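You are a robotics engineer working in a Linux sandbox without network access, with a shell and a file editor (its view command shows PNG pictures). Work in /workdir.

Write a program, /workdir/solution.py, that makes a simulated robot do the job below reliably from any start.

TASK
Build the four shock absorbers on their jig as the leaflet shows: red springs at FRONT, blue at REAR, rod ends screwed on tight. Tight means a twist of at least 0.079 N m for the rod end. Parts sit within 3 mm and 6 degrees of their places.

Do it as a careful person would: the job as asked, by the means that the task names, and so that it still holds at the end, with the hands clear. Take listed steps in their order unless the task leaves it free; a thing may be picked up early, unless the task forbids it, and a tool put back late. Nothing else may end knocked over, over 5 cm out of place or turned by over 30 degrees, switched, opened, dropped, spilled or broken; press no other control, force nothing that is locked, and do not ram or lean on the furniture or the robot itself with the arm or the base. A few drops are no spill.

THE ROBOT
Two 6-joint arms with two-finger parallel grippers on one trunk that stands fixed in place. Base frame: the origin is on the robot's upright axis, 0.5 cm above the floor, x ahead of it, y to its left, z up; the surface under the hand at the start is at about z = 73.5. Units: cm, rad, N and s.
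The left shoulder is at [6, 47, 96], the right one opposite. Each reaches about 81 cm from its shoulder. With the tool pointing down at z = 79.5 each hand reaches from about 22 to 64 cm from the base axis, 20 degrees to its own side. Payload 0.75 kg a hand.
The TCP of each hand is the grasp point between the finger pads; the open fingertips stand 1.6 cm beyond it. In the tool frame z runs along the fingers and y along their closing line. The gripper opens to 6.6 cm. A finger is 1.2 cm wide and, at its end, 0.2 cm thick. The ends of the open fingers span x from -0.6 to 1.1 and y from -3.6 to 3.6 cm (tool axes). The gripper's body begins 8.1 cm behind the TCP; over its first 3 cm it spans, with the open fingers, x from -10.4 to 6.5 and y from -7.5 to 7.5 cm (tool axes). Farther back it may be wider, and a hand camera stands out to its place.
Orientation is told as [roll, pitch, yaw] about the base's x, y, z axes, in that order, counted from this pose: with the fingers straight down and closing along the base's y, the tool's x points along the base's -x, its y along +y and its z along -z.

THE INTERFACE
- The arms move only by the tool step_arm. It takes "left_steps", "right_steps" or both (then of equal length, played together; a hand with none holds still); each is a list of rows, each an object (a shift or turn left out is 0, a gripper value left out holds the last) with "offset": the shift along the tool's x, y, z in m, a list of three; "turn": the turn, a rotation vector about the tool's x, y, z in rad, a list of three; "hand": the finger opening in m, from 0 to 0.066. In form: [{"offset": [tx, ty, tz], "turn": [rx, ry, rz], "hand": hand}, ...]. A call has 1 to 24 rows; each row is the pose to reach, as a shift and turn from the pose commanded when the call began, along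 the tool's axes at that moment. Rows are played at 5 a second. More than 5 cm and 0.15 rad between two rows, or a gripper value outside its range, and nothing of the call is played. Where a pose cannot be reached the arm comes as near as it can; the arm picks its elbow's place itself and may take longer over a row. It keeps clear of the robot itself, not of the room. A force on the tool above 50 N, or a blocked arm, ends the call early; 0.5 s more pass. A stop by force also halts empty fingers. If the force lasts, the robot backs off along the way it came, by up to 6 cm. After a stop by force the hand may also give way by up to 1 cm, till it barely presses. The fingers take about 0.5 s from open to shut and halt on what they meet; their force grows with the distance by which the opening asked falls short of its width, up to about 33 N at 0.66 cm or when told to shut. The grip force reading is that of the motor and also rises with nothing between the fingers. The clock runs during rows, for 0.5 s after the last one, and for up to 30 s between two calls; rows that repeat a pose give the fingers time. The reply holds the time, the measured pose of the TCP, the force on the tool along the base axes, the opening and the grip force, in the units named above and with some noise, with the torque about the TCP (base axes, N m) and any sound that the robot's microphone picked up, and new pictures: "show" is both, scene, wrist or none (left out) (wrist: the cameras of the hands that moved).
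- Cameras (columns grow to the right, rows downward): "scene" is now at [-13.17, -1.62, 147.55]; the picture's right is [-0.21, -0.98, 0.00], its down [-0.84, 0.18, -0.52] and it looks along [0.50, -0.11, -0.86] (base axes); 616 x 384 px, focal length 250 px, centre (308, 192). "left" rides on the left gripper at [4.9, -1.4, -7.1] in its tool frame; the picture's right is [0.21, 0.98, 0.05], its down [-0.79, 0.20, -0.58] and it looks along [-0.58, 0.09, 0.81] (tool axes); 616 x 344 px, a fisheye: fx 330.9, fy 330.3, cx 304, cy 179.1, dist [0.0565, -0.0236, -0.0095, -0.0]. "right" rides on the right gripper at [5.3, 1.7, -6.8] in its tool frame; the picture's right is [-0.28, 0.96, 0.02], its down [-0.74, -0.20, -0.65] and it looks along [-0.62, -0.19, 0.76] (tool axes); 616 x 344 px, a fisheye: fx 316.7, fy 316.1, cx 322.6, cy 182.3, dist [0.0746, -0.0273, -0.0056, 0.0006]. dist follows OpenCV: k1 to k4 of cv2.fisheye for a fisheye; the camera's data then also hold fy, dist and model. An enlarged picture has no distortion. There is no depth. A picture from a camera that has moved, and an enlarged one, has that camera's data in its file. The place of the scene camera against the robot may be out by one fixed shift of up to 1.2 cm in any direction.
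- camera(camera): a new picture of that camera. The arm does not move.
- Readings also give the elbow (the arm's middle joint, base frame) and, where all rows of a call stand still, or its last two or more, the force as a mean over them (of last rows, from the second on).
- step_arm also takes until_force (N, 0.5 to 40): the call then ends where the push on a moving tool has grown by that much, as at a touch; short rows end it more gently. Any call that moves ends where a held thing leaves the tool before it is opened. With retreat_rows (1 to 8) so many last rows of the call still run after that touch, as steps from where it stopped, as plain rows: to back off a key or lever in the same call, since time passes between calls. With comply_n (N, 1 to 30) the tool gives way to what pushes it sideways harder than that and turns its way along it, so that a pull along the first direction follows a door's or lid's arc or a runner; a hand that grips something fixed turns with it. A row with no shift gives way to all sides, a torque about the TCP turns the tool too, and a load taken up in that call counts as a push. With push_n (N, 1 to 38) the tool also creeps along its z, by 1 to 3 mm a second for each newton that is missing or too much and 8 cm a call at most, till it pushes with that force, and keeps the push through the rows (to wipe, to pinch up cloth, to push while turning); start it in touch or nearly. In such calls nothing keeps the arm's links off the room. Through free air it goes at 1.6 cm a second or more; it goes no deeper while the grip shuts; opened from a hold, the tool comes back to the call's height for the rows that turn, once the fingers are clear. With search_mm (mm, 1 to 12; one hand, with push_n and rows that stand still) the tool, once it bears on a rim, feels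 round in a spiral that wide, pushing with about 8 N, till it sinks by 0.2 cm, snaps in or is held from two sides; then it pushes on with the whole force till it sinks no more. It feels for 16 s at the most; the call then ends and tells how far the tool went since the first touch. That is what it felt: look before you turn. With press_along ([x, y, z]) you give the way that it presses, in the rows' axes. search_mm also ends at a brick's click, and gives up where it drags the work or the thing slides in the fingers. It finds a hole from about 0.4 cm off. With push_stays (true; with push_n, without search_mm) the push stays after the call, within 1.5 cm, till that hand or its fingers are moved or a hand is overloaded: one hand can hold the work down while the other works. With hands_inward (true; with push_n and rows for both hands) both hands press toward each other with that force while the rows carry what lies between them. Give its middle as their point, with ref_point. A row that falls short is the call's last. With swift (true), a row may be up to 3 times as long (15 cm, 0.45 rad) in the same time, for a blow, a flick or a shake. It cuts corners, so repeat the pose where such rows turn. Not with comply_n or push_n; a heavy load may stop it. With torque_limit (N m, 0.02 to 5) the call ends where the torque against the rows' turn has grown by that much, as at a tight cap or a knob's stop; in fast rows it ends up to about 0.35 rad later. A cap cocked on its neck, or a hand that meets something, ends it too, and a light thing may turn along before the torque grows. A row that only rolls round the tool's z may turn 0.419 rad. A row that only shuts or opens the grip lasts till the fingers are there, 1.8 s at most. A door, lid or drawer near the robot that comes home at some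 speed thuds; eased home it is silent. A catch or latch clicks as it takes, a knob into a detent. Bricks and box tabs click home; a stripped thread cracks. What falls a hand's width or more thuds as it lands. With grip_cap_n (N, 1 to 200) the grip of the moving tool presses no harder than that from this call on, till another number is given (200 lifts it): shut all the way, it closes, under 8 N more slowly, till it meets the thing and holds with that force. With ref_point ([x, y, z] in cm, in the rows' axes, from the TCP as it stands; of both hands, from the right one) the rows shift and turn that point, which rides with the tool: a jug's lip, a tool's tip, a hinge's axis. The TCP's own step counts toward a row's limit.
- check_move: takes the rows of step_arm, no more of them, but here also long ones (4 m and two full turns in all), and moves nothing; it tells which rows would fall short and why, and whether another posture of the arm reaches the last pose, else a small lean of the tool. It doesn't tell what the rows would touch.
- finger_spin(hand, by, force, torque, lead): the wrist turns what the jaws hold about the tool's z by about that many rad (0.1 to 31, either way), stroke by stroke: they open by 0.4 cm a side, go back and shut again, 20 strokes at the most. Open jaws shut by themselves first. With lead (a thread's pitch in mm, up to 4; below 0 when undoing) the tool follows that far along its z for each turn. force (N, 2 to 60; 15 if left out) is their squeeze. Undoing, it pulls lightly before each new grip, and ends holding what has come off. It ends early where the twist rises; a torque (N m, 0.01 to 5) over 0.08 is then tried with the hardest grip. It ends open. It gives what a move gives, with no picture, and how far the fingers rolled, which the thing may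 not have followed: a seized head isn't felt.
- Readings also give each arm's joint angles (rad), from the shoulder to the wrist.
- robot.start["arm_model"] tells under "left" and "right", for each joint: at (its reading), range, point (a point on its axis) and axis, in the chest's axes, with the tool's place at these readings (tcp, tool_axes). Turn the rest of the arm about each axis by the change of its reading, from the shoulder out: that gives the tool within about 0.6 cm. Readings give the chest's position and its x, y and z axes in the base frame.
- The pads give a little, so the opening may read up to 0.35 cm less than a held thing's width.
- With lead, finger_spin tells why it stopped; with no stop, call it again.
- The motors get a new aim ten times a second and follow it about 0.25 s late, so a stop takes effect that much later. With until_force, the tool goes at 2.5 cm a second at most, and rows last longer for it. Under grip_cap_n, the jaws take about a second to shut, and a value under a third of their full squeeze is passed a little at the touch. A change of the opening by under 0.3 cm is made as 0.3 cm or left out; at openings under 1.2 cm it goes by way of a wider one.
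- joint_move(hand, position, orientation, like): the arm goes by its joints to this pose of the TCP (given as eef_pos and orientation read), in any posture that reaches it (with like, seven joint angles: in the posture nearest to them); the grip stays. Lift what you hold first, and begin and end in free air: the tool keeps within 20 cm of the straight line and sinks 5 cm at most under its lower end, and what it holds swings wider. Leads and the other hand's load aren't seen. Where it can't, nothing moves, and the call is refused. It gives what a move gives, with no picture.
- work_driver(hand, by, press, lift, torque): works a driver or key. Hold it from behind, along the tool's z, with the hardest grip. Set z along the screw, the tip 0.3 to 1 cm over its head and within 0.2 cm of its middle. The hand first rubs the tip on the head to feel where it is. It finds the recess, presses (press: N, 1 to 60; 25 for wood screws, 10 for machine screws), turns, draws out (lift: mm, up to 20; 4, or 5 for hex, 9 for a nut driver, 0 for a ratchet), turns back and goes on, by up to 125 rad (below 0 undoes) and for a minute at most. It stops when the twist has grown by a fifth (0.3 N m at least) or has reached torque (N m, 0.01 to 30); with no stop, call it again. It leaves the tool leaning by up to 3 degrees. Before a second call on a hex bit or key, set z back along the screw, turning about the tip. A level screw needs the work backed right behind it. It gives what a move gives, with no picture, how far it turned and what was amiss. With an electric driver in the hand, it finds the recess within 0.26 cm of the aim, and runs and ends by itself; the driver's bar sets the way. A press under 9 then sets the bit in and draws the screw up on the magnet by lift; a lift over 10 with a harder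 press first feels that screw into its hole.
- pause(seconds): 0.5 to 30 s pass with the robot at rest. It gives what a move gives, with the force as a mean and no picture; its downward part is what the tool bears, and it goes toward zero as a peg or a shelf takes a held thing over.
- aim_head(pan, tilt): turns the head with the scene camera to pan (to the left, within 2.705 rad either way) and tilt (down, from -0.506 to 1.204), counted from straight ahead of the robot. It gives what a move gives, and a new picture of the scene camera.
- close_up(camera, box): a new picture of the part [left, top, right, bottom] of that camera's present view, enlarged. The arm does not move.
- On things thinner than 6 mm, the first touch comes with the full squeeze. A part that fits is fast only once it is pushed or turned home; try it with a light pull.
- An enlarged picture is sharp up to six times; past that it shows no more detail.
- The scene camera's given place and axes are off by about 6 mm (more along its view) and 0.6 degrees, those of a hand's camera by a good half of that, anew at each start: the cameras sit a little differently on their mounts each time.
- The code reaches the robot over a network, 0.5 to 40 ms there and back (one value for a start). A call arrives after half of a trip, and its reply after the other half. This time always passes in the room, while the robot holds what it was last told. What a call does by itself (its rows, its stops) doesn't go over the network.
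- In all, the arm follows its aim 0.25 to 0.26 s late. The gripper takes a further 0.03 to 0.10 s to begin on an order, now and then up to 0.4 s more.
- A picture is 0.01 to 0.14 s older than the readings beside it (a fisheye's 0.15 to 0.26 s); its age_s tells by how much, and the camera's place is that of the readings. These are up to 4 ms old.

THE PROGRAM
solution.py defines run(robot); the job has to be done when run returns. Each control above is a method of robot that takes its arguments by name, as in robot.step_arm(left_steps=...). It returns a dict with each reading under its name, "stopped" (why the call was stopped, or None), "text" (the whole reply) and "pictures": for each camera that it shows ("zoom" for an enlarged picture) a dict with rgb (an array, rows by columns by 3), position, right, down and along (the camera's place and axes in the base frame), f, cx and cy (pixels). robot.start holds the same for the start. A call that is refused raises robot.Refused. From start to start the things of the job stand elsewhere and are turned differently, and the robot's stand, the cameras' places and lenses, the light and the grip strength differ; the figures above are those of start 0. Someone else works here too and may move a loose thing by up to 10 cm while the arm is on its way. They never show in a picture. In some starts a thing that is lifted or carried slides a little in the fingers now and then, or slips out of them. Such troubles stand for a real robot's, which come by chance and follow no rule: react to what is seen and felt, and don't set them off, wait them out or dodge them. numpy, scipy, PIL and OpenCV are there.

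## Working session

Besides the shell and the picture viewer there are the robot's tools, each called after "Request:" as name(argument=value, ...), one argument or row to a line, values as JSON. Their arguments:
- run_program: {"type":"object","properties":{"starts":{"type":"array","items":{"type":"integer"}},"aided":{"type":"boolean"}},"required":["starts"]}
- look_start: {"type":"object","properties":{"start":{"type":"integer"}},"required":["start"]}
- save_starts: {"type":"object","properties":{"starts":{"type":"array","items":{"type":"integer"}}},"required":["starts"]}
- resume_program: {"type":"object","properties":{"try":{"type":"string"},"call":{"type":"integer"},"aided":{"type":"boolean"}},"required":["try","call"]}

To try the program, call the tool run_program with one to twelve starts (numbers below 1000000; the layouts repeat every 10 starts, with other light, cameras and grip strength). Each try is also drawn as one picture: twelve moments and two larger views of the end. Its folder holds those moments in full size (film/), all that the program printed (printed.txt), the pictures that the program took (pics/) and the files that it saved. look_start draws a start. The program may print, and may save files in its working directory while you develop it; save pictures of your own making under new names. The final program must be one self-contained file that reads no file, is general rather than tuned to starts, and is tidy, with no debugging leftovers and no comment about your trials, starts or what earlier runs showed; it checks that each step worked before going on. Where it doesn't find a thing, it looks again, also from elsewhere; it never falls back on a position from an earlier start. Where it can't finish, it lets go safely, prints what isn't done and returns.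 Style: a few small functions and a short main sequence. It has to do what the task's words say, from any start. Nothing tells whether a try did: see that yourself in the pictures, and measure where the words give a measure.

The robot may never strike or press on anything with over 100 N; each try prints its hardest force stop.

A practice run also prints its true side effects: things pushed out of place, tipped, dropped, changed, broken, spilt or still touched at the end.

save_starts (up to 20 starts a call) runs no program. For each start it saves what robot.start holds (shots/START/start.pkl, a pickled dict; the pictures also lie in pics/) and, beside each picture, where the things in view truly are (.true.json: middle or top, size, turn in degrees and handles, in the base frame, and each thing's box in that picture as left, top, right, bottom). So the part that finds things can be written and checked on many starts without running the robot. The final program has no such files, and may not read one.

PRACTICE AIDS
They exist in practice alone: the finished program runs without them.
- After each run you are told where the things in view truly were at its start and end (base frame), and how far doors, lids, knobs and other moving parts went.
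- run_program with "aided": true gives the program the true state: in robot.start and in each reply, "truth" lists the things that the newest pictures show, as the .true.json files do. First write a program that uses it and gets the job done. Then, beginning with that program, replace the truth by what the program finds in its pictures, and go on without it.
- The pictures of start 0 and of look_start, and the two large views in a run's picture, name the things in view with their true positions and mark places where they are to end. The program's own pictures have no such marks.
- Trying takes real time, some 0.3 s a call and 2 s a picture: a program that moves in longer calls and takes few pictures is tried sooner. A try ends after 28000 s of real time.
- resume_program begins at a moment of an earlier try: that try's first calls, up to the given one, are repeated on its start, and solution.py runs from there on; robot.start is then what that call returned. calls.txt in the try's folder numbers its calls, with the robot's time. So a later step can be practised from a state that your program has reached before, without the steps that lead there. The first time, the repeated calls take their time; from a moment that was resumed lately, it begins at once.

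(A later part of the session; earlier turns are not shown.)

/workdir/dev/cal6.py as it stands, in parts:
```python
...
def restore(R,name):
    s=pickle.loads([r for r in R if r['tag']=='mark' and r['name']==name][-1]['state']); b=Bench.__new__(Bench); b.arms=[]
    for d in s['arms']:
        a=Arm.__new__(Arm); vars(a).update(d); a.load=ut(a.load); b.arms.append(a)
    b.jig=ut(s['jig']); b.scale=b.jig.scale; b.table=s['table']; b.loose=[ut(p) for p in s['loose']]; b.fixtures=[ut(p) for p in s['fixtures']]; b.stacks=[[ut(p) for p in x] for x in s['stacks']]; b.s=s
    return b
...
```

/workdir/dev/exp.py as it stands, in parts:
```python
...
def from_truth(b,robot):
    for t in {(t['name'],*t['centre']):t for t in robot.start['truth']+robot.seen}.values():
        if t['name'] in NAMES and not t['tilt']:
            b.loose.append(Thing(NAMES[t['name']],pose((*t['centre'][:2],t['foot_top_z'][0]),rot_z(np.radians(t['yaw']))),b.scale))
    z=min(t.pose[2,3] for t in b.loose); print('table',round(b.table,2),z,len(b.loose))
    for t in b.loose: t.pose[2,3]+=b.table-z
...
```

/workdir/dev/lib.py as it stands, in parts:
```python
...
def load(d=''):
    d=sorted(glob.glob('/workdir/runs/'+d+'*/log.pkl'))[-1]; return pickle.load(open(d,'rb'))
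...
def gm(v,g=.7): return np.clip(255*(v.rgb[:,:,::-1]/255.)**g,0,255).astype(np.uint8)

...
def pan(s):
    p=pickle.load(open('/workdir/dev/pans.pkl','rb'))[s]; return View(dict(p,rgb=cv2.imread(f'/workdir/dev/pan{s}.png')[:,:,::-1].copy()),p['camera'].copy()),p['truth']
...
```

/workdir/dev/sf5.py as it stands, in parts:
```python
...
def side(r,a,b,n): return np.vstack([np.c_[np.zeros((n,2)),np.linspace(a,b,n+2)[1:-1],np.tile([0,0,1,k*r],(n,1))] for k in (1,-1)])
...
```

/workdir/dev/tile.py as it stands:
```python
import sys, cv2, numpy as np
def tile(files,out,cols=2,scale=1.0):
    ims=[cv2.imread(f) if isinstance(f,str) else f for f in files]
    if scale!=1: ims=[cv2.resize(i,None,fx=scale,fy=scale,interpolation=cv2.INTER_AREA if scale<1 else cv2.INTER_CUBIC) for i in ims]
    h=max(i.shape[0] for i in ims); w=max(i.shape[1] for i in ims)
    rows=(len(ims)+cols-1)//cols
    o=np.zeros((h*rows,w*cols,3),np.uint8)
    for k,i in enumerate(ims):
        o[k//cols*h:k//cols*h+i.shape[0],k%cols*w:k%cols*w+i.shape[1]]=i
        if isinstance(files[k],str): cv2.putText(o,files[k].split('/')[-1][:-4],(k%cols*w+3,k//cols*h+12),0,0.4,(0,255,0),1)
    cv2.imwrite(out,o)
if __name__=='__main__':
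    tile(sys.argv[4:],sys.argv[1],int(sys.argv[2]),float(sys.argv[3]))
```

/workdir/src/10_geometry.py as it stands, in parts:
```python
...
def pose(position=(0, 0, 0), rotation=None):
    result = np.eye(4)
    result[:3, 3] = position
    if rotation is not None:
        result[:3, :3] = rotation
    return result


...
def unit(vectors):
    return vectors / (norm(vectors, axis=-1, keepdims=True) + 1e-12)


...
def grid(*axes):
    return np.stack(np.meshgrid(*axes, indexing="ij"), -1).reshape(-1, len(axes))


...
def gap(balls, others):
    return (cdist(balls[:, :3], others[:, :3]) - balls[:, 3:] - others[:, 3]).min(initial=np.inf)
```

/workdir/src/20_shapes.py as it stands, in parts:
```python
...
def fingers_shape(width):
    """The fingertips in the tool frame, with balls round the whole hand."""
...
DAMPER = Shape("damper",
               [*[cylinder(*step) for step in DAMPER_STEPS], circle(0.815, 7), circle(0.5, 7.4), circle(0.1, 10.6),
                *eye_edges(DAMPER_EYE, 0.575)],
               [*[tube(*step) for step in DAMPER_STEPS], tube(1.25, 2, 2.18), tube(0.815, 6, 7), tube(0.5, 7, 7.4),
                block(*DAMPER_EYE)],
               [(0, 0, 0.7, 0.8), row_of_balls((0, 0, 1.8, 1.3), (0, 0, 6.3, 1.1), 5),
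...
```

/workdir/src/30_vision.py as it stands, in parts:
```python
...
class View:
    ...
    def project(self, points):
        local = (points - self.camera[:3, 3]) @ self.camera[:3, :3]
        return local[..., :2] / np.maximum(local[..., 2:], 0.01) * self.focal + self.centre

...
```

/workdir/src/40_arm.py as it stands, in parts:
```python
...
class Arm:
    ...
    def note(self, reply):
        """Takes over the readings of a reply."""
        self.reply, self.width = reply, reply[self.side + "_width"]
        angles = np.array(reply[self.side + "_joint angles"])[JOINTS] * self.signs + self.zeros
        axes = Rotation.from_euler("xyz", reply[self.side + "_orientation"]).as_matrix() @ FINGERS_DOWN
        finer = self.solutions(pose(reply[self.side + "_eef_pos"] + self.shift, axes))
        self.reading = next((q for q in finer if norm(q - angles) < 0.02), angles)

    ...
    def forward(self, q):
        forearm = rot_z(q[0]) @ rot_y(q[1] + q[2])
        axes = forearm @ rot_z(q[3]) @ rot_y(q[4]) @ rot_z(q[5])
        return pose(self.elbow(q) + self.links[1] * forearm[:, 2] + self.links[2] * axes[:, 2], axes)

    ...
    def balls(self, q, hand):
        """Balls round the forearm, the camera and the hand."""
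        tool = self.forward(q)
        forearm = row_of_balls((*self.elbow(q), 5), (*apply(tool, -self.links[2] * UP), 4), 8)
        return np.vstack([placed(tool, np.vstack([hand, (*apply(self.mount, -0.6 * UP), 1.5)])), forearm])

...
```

```bash
cd /workdir/dev; cat > t.py <<'E'
from cal6 import *
R,C=load('020'); b=restore(R,'handed'); L,Rt=b.arms
for t in b.loose: print(t.shape.name,t.pose[:3,3].round(1))
by={c[0]:c for c in C}
def post(a,n): a.note(by[n][3]); return a.posture
for n0,n1 in ((96,97),(114,115),(129,130),(150,151)):
    q0,q1=post(L,n0),post(L,n1); print(n0,n1,q0,q1,by[n1][3]['text'][:150].replace('\n',' '))
    hand=fingers_shape(6.6).balls
    for s in np.linspace(0,1,11):
        B=L.balls(q0+(q1-q0)*s,hand); print('  ',round(s,1),L.forward(q0+(q1-q0)*s)[:3,3].round(1),[round(gap(B,t.balls),1) for t in b.loose if t.shape is DAMPER],(B[:,2]-B[:,3]).min().round(1))
E
timeout 100 python3 t.py; ls ../runs/020_start5/film; ls -la --time-style=full-iso ../runs/004_start*/printed.txt ../runs/008_start*/printed.txt; tail -n1 ../runs/004_start*/printed.txt | grep real
```

```text
collar [ 61.8 -31.1  73.8]
red spring [52.6 30.2 73.8]
cup [ 29.3 -36.7  73.8]
damper [43.8 20.5 74.4]
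collar [ 59.6 -21.6  73.8]
red spring [59.9 20.  73.8]
cup [ 57.5 -44.6  73.8]
damper [39.8 12.5 74.4]
collar [ 62.  -12.4  73.8]
blue spring [63.3 -3.8 73.8]
cup [ 33.8 -23.   73.8]
damper [45.8 14.5 74.4]
collar [ 26.4 -31.   73.8]
blue spring [51.4 18.9 73.8]
cup [ 60.8 -35.7  73.8]
96 97 [ 0.873 -0.114  1.759 -0.     1.491  0.024] [-1.278  1.264  0.671  0.961  0.936 -1.528] clock: 108.1 left_eef_pos: [37.02, -11.26, 80.83] left_orientation: [0.005, -0.827, -0.251] left_force: [-5.0, 17.8, 4.4] left_ft_torque: [0.21, 0.09,
   0.0 [ 23.1  67.  104.1] [np.float64(50.2), np.float64(55.9), np.float64(56.0)] 102.5
   0.1 [ 29.6  67.3 103.5] [np.float64(47.7), np.float64(53.7), np.float64(53.1)] 101.6
   0.2 [ 36.8  65.4 102.6] [np.float64(43.3), np.float64(49.9), np.float64(48.5)] 100.3
   0.3 [ 44.2  61.2 101.2] [np.float64(37.7), np.float64(44.7), np.float64(42.6)] 98.8
   0.4 [50.8 54.4 99.5] [np.float64(31.2), np.float64(38.3), np.float64(35.4)] 96.9
   0.5 [55.9 45.3 97.3] [np.float64(24.1), np.float64(30.9), np.float64(27.2)] 94.7
   0.6 [58.6 34.3 94.9] [np.float64(16.4), np.float64(23.0), np.float64(18.8)] 92.3
   0.7 [58.3 22.1 92. ] [np.float64(10.3), np.float64(14.2), np.float64(9.9)] 89.5
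   0.8 [54.7  9.7 88.8] [np.float64(10.4), np.float64(8.4), np.float64(7.1)] 86.6
   0.9 [47.6 -1.9 85.4] [np.float64(15.5), np.float64(8.1), np.float64(10.6)] 83.4
   1.0 [ 37.4 -11.7  81.7] [np.float64(24.8), np.float64(16.1), np.float64(20.8)] 80.0
114 115 [-1.278  1.267  0.666  0.962  0.938 -1.529] [ 0.871 -0.117  1.763 -0.003  1.497  0.021] clock: 128.8 left_eef_pos: [23.9, 66.6, 104.14] left_orientation: [-0.059, -0.004, 0.819] left_force: [6.0, 7.1, 3.3] left_ft_torque: [-0.26, 0.13, 0.
   0.0 [ 37.4 -11.8  81.7] [np.float64(24.9), np.float64(16.1), np.float64(20.8)] 80.0
   0.1 [47.6 -2.  85.4] [np.float64(15.5), np.float64(8.1), np.float64(10.7)] 83.4
   0.2 [54.7  9.7 88.9] [np.float64(10.4), np.float64(8.5), np.float64(7.1)] 86.6
   0.3 [58.3 22.1 92. ] [np.float64(10.4), np.float64(14.2), np.float64(9.9)] 89.6
   0.4 [58.5 34.2 94.9] [np.float64(16.4), np.float64(23.0), np.float64(18.8)] 92.3
   0.5 [55.8 45.2 97.4] [np.float64(24.1), np.float64(30.9), np.float64(27.2)] 94.7
   0.6 [50.7 54.3 99.5] [np.float64(31.1), np.float64(38.3), np.float64(35.4)] 96.9
   0.7 [ 44.1  61.1 101.2] [np.float64(37.7), np.float64(44.7), np.float64(42.5)] 98.8
   0.8 [ 36.7  65.3 102.6] [np.float64(43.2), np.float64(49.8), np.float64(48.4)] 100.3
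   0.9 [ 29.5  67.1 103.5] [np.float64(47.5), np.float64(53.6), np.float64(53.0)] 101.6
   1.0 [ 23.   66.8 104.1] [np.float64(50.1), np.float64(55.8), np.float64(55.8)] 102.5
129 130 [ 0.874 -0.117  1.763 -0.003  1.497  0.024] [-1.319  1.201  0.749  1.145  0.979 -1.682] clock: 149.1 left_eef_pos: [36.4, -11.15, 84.47] left_orientation: [0.014, -0.97, -0.236] left_force: [-4.8, 17.0, 4.0] left_ft_torque: [0.11, 0.08, 0
   0.0 [ 23.   66.8 104.1] [np.float64(50.1), np.float64(55.8), np.float64(55.9)] 102.5
   0.1 [ 29.   67.1 103.5] [np.float64(47.6), np.float64(53.6), np.float64(53.0)] 101.5
   0.2 [ 36.   65.5 102.7] [np.float64(43.2), np.float64(49.7), np.float64(48.4)] 100.3
   0.3 [ 43.1  61.5 101.6] [np.float64(37.7), np.float64(44.6), np.float64(42.6)] 99.0
   0.4 [ 49.7  55.  100.2] [np.float64(31.2), np.float64(38.3), np.float64(35.5)] 97.4
   0.5 [54.9 46.1 98.4] [np.float64(24.2), np.float64(31.0), np.float64(27.5)] 95.7
   0.6 [57.8 35.2 96.4] [np.float64(17.0), np.float64(23.2), np.float64(19.2)] 93.7
   0.7 [57.7 23.  94.1] [np.float64(10.9), np.float64(14.8), np.float64(10.9)] 91.6
   0.8 [54.2 10.4 91.5] [np.float64(11.2), np.float64(9.0), np.float64(8.1)] 89.2
   0.9 [47.1 -1.6 88.6] [np.float64(16.7), np.float64(9.6), np.float64(11.6)] 86.7
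   1.0 [ 36.7 -11.7  85.4] [np.float64(26.0), np.float64(17.3), np.float64(22.4)] 83.3
150 151 [-1.32   1.205  0.746  1.15   0.978 -1.683] [ 0.87  -0.112  1.758  0.002  1.497  0.021] clock: 171.1 left_eef_pos: [23.93, 66.77, 104.16] left_orientation: [-0.054, -0.004, 0.819] left_force: [7.0, 6.7, 2.4] left_ft_torque: [0.29, -0.12, 
   0.0 [ 36.6 -11.8  85.3] [np.float64(26.1), np.float64(17.3), np.float64(22.4)] 83.2
   0.1 [47.1 -1.7 88.5] [np.float64(16.7), np.float64(9.6), np.float64(11.6)] 86.6
   0.2 [54.2 10.2 91.5] [np.float64(11.3), np.float64(9.0), np.float64(8.1)] 89.2
   0.3 [57.8 22.9 94.1] [np.float64(10.9), np.float64(14.7), np.float64(10.8)] 91.5
   0.4 [57.9 35.1 96.4] [np.float64(16.9), np.float64(23.1), np.float64(19.1)] 93.7
   0.5 [55.  46.  98.4] [np.float64(24.2), np.float64(30.9), np.float64(27.4)] 95.6
   0.6 [ 49.9  55.  100.1] [np.float64(31.1), np.float64(38.3), np.float64(35.4)] 97.4
   0.7 [ 43.3  61.5 101.5] [np.float64(37.6), np.float64(44.6), np.float64(42.5)] 98.9
   0.8 [ 36.1  65.6 102.7] [np.float64(43.2), np.float64(49.7), np.float64(48.4)] 100.3
   0.9 [ 29.2  67.2 103.5] [np.float64(47.6), np.float64(53.6), np.float64(52.9)] 101.5
   1.0 [ 23.   67.  104.1] [np.float64(50.2), np.float64(55.9), np.float64(56.0)] 102.5
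00_0s.png
01_12s.png
02_25s.png
03_46s.png
04_59s.png
05_75s.png
06_87s.png
07_105s.png
08_117s.png
09_141s.png
10_158s.png
11_180s.png
-rw-r--r-- 1 agent agent   4 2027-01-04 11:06:32.871285188 +0000 ../runs/004_start0/printed.txt
-rw-r--r-- 1 agent agent 134 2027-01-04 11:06:49.287285881 +0000 ../runs/004_start1/printed.txt
-rw-r--r-- 1 agent agent   4 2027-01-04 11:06:47.851285820 +0000 ../runs/004_start2/printed.txt
-rw-r--r-- 1 agent agent   4 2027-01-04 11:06:50.163285918 +0000 ../runs/004_start3/printed.txt
-rw-r--r-- 1 agent agent   4 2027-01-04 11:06:48.059285829 +0000 ../runs/004_start4/printed.txt
-rw-r--r-- 1 agent agent   4 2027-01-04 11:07:03.895286497 +0000 ../runs/004_start5/printed.txt
-rw-r--r-- 1 agent agent 261 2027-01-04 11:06:32.607285177 +0000 ../runs/004_start6/printed.txt
-rw-r--r-- 1 agent agent   4 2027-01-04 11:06:33.891285231 +0000 ../runs/004_start7/printed.txt
-rw-r--r-- 1 agent agent 132 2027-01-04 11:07:04.351286516 +0000 ../runs/004_start8/printed.txt
-rw-r--r-- 1 agent agent   4 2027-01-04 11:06:35.055285281 +0000 ../runs/004_start9/printed.txt
-rw-r--r-- 1 agent agent  14 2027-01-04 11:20:11.103319700 +0000 ../runs/008_start0/printed.txt
-rw-r--r-- 1 agent agent  14 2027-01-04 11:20:25.899320324 +0000 ../runs/008_start3/printed.txt
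-rw-r--r-- 1 agent agent  14 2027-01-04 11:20:21.087320121 +0000 ../runs/008_start4/printed.txt
```

```bash
cd /workdir/dev; cat > t.py <<'E'
from lib import *
ims=[]
for f in ('04_59s','06_87s','07_105s','08_117s','09_141s','10_158s'):
    im=cv2.imread(f'../runs/020_start5/film/{f}.png'); print(im.shape); k=im.shape[1]/616
    im=im[int(110*k):int(330*k),int(90*k):int(420*k)]; im=cv2.resize(im,(660,440),interpolation=cv2.INTER_CUBIC); ims.append(np.clip(255*(im/255.)**.7,0,255).astype(np.uint8))
tile(ims,'a.png',2)
E
timeout 100 python3 t.py
```

```text
(400, 640, 3)
(400, 640, 3)
(400, 640, 3)
(400, 640, 3)
(400, 640, 3)
(400, 640, 3)
```

View /workdir/dev/a.png

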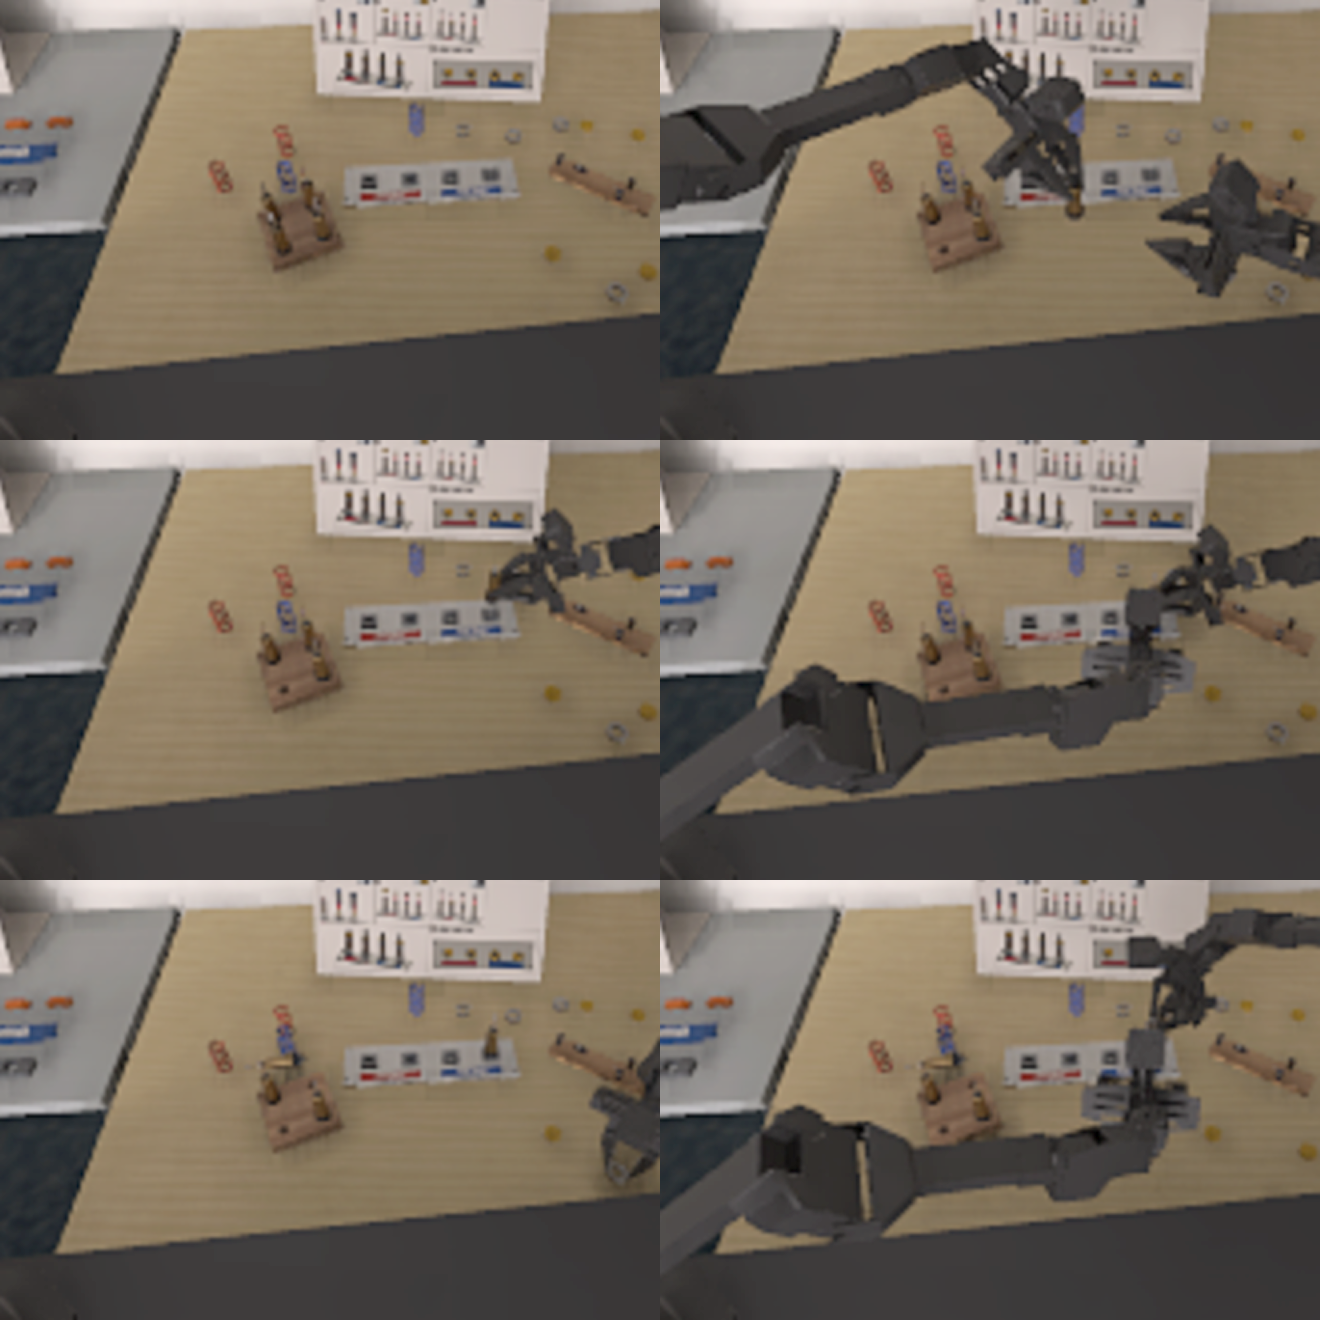

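```bash
cd /workdir/dev; cat > t.py <<'E'
from cal6 import *
R,C=load('020'); b=restore(R,'handed')
for p,c in zip(C,C[1:]):
    if c[1]!='joint_move': continue
    a=b.arms[c[2]['hand']=='right']; a.note(p[3]); q0=a.reading; a.note(c[3]); q1=a.reading
    P=np.array([a.forward(q)[:3,3] for q in np.linspace(q0,q1,30)]); d=unit(P[-1]-P[0]); dev=norm(np.cross(P-P[0],d),axis=1).max()
    ex=[l for l in c[3]['text'].split('\n') if not l.startswith(('left_','right_','clock','chest','head'))]
    print(c[0],a.side[0],'dt %.1f dq %.2f len %.0f dev %.0f sink %.1f'%(c[3]['clock']-p[3]['clock'],abs(q1-q0).max(),norm(np.diff(P,axis=0),axis=1).sum(),dev,min(P[0,2],P[-1,2])-P[:,2].min()),ex)
E
timeout 100 python3 t.py | cut -c1-230
```

```text
2 r dt 2.8 dq 1.81 len 73 dev 17 sink 0.0 []
19 l dt 5.3 dq 2.19 len 89 dev 23 sink 0.0 []
23 l dt 2.6 dq 1.37 len 20 dev 2 sink 0.0 []
27 l dt 2.4 dq 0.73 len 13 dev 1 sink 0.0 []
30 l dt 2.3 dq 0.77 len 11 dev 1 sink 0.0 []
33 l dt 2.5 dq 1.53 len 17 dev 1 sink 0.0 []
36 l dt 2.0 dq 0.79 len 15 dev 1 sink 0.0 []
39 l dt 2.8 dq 1.29 len 58 dev 11 sink 0.0 []
41 r dt 3.2 dq 2.08 len 69 dev 16 sink 0.0 []
45 r dt 2.9 dq 1.76 len 19 dev 1 sink 0.4 []
49 r dt 2.2 dq 0.89 len 13 dev 1 sink 0.0 []
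52 r dt 2.4 dq 1.19 len 17 dev 2 sink 0.0 []
55 r dt 3.3 dq 2.61 len 28 dev 2 sink 0.3 []
58 r dt 3.1 dq 2.12 len 21 dev 1 sink 0.0 []
61 r dt 3.5 dq 1.89 len 60 dev 14 sink 0.0 []
63 l dt 2.3 dq 2.16 len 56 dev 10 sink 0.0 []
74 l dt 1.2 dq 0.25 len 11 dev 0 sink 0.0 []
75 l dt 1.5 dq 0.91 len 20 dev 1 sink 0.0 []
76 l dt 0.8 dq 0.12 len 6 dev 0 sink 0.0 []
77 r dt 3.2 dq 2.15 len 74 dev 20 sink 0.0 []
80 l dt 2.9 dq 0.65 len 2 dev 1 sink 0.0 []
83 r dt 1.6 dq 0.74 len 9 dev 1 sink 0.0 []
95 l dt 2.5 dq 1.59 len 79 dev 18 sink 0.0 []
96 r dt 2.7 dq 1.65 len 29 dev 7 sink 0.0 []
97 l dt 3.1 dq 2.15 len 108 dev 29 sink 0.0 []
114 r dt 4.0 dq 2.67 len 102 dev 33 sink 0.0 []
115 l dt 3.2 dq 2.15 len 108 dev 29 sink 0.0 []
117 r dt 2.6 dq 2.50 len 45 dev 8 sink 0.0 []
128 r dt 2.0 dq 1.25 len 31 dev 3 sink 0.0 []
129 r dt 0.9 dq 0.12 len 6 dev 0 sink 0.0 []
130 l dt 3.4 dq 2.19 len 106 dev 28 sink 0.0 []
150 r dt 2.3 dq 1.39 len 68 dev 14 sink 0.0 []
151 l dt 3.2 dq 2.19 len 106 dev 28 sink 0.0 []
153 r dt 2.7 dq 1.71 len 89 dev 20 sink 0.0 []
154 r dt 0.9 dq 0.12 len 8 dev 0 sink 0.0 []
```

```bash
cd /workdir/dev; cat > t.py <<'E'
from lib import *
import collections
cnt=collections.Counter()
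for s in range(10):
    v,T=pan(s)
    T=list({(t['name'],*t['centre']):t for t in T}.values())
    print(s,len(T),v.size,[ (tuple(np.round(t['centre'],1).tolist()),t['tilt'],t['yaw']) for t in T if t['name']=='rod end'],[(t['centre'],t['yaw']) for t in T if t['name']=='peg strip'])
    for t in T: cnt[t['name'],t['tilt']]+=1
print(cnt)
v,T=pan(5)
for t in T:
    if t['name'] in('rod end','peg strip','bleeding block','leaflet') or 'jig' in t['name']: print(t)
E
timeout 100 python3 t.py | cut -c1-420 | head -40
```

```text
0 16 [2464 1152] [] []
1 17 [2464 1152] [((51.0, -24.2, 75.3), 98, -86.0)] []
2 16 [2464 1152] [] []
3 16 [3696 1536] [] []
4 16 [2464 1152] [] []
5 16 [3696 1152] [] []
6 18 [2464 1152] [((42.3, -9.1, 74.2), 98, -50.0), ((49.4, -13.6, 75.7), 0, 88.0)] []
7 16 [2464 1152] [] []
8 17 [3080 1152] [((48.6, -30.3, 76.7), 0, 53.0)] []
9 16 [3696 1152] [] []
Counter({('damper', 0): 40, ('preload collar', 0): 40, ('yellow spring cup', 0): 40, ('red coil spring', 0): 20, ('blue coil spring', 0): 20, ('rod end', 98): 2, ('rod end', 0): 2})
```

```bash
cd /workdir/dev; cat > t2.py <<'E'
from lib import *
ims=[]
for s in range(10):
    v,T=pan(s); p=[t for t in T if t['name']=='peg strip'][0]
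    u=v.project(np.array(p['centre'])).astype(int); im=gm(v,.8); im=np.pad(im,((200,200),(200,200),(0,0)))[u[1]+200-150:u[1]+200+150,u[0]:u[0]+400]; ims.append(im.copy())
tile(ims,'a.png',4)
E
timeout 100 python3 t2.py
```

```text
Traceback (most recent call last):
  File "/workdir/dev/t2.py", line 4, in <module>
    v,T=pan(s); p=[t for t in T if t['name']=='peg strip'][0]
                  ~~~~~~~~~~~~~~~~~~~~~~~~~~~~~~~~~~~~~~~~^^^
IndexError: list index out of range
```

View /workdir/dev/a.png

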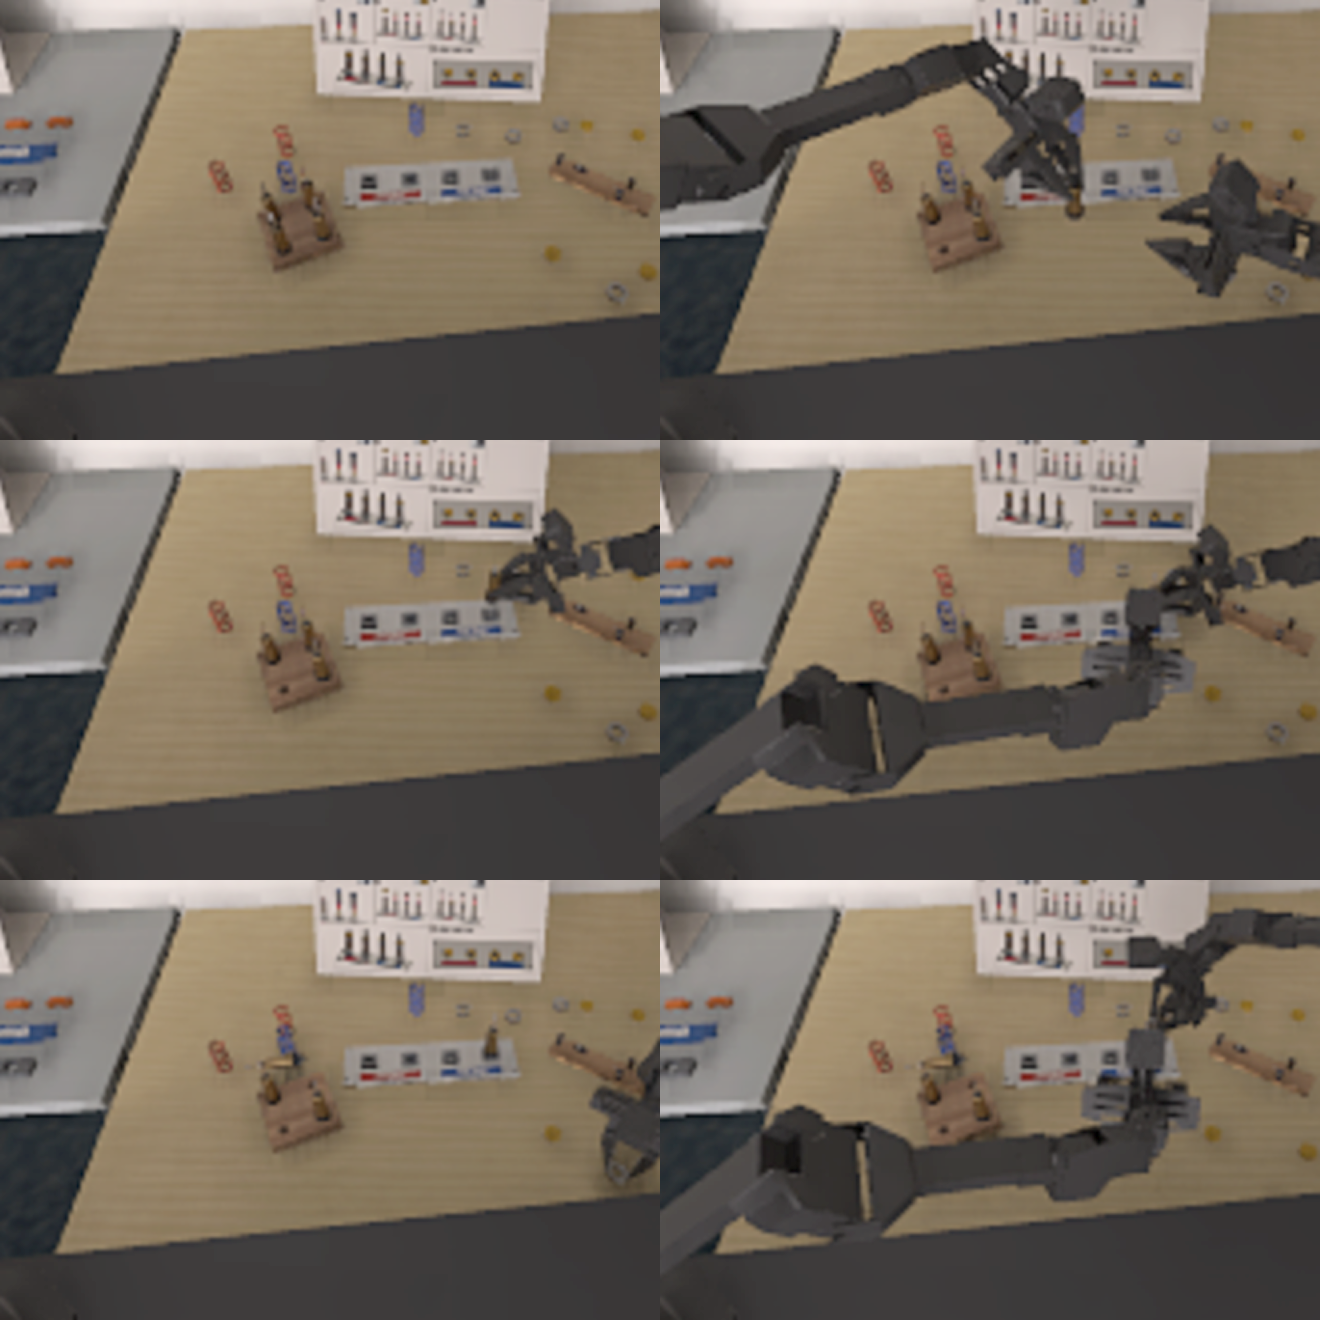

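```bash
cd /workdir/dev; cat > t2.py <<'E'
from lib import *
TT=pickle.load(open('truth10.pkl','rb'))
ims=[]
for s in range(10):
    v,_=pan(s); T=TT[s]
    print(s,[(t['name'][:3],t['centre'],t['yaw'],t['tilt']) for t in T if t['name'] in('rod end','peg strip','bleeding block','leaflet')])
    p=[t for t in T if t['name'] in('peg strip','rod end')]
    if not p: continue
    u=v.project(np.mean([t['centre'] for t in p],0)).astype(int); im=gm(v,.8); im=np.pad(im,((200,200),(200,200),(0,0)))[u[1]+200-150:u[1]+200+150,u[0]:u[0]+400]; ims.append(im.copy())
tile(ims,'a.png',4)
print({t['name']:t['size'] for T in (TT[0],TT[5]) for t in T})
E
timeout 100 python3 t2.py
```

```text
0 []
1 [('rod', [51.0, -24.2, 75.3], -86.0, 98)]
2 []
3 []
4 []
5 []
6 [('rod', [42.3, -9.1, 74.2], -50.0, 98), ('rod', [49.4, -13.6, 75.7], 88.0, 0)]
7 []
8 [('rod', [48.6, -30.3, 76.7], 53.0, 0)]
9 []
{'damper': [2.6, 2.6, 10.6], 'preload collar': [2.9, 2.9, 0.9], 'red coil spring': [2.6, 2.6, 5.8], 'yellow spring cup': [2.8, 2.8, 1.2], 'blue coil spring': [2.6, 2.6, 5.8]}
```

```bash
cd /workdir/dev; cat > t2.py <<'E'
from lib import *
ims=[]
for s in range(10):
    v,T=pan(s); z=min(t['foot_top_z'][0] for t in T)
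    G=grid(np.arange(88,16,-.2),np.arange(58,-75,-.2),[z]); U=v.project(G).reshape(360,-1,2).astype(np.float32)
    im=cv2.remap(cv2.GaussianBlur(gm(v,.8),(0,0),1),U,None,cv2.INTER_LINEAR); cv2.putText(im,str(s),(3,20),0,.7,(255,0,255),2); ims.append(im)
tile(ims,'a.png',3)
E
timeout 100 python3 t2.py
```

```text
(no output)
```

View /workdir/dev/a.png

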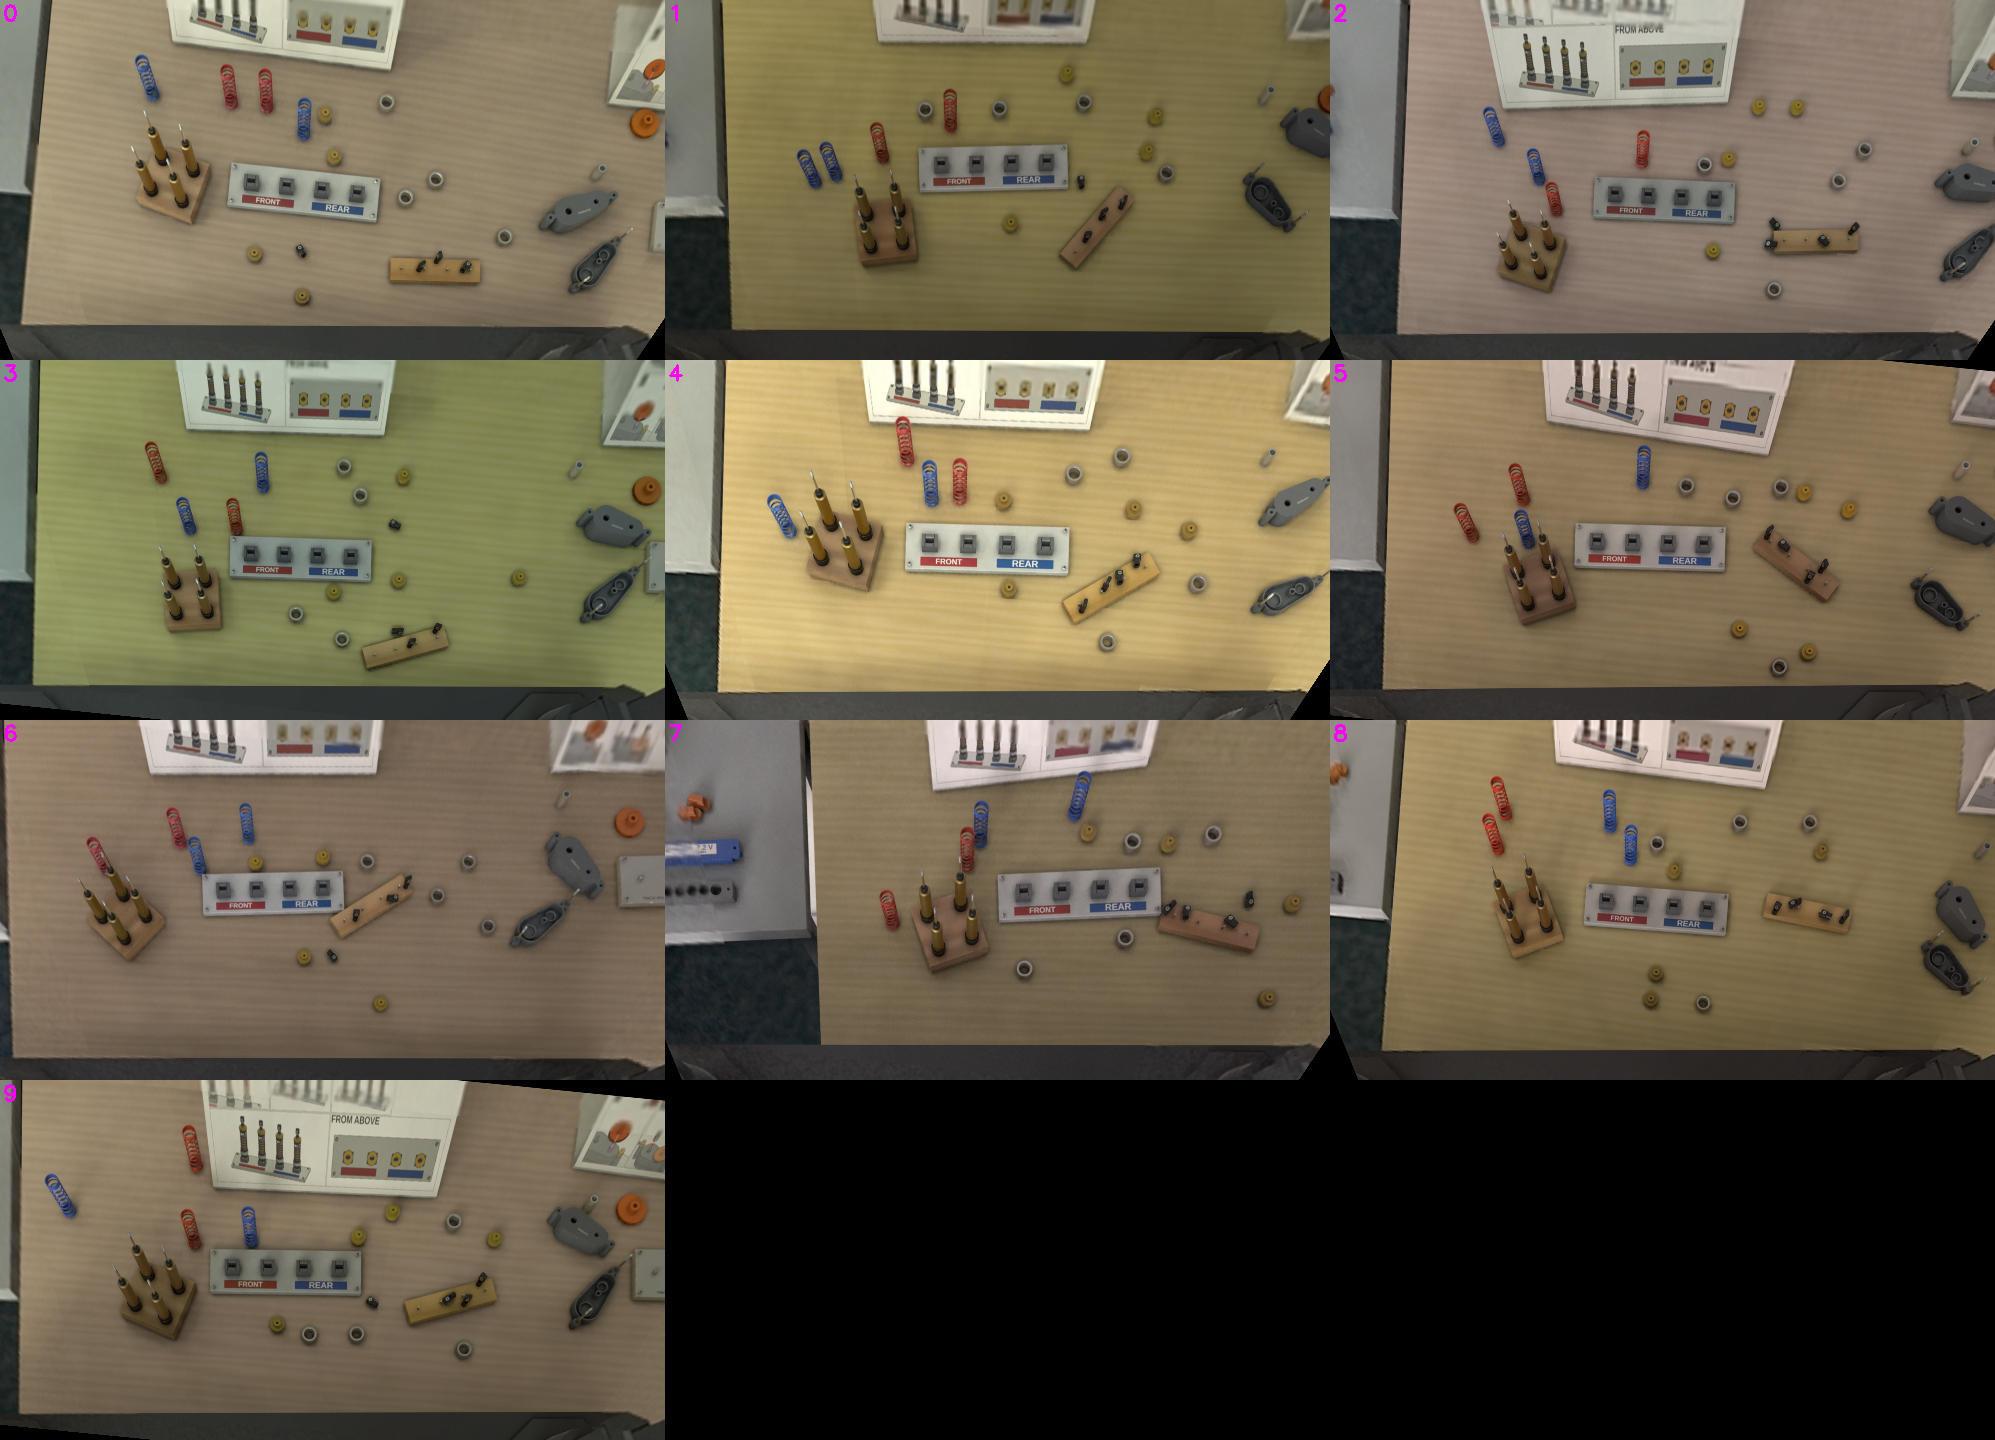

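```bash
cd /workdir/dev; cat > t2.py <<'E'
from lib import *
P=[(435,270),(1097,228),(1815,240),(405,647),(1110,587),(1795,565),(372,905),(1208,930),(1806,913),(450,1300)]
ims=[]
for s in range(10):
    v,T=pan(s); z=min(t['foot_top_z'][0] for t in T)
    c=np.array([88-.2*(P[s][1]%360),58-.2*(P[s][0]%665),z]); print(s,c)
    u=v.project(c).astype(int); im=gm(v,.7); im=np.pad(im,((200,200),(200,200),(0,0)))[u[1]+200-125:u[1]+200+125,u[0]+20:u[0]+380]; ims.append(cv2.resize(im,None,fx=1.35,fy=1.35,interpolation=cv2.INTER_CUBIC))
tile(ims,'a.png',4)
E
timeout 100 python3 t2.py
```

```text
0 [ 34.  -29.   73.5]
1 [ 42.4 -28.4  74.6]
2 [ 40.  -39.   74.3]
3 [ 30.6 -23.   74.1]
4 [ 42.6 -31.   74.5]
5 [ 47.  -35.   73.4]
6 [ 51.  -16.4  73.5]
7 [ 46.  -50.6  73.3]
8 [ 49.4 -37.2  74.6]
9 [ 44.  -32.   73.2]
```

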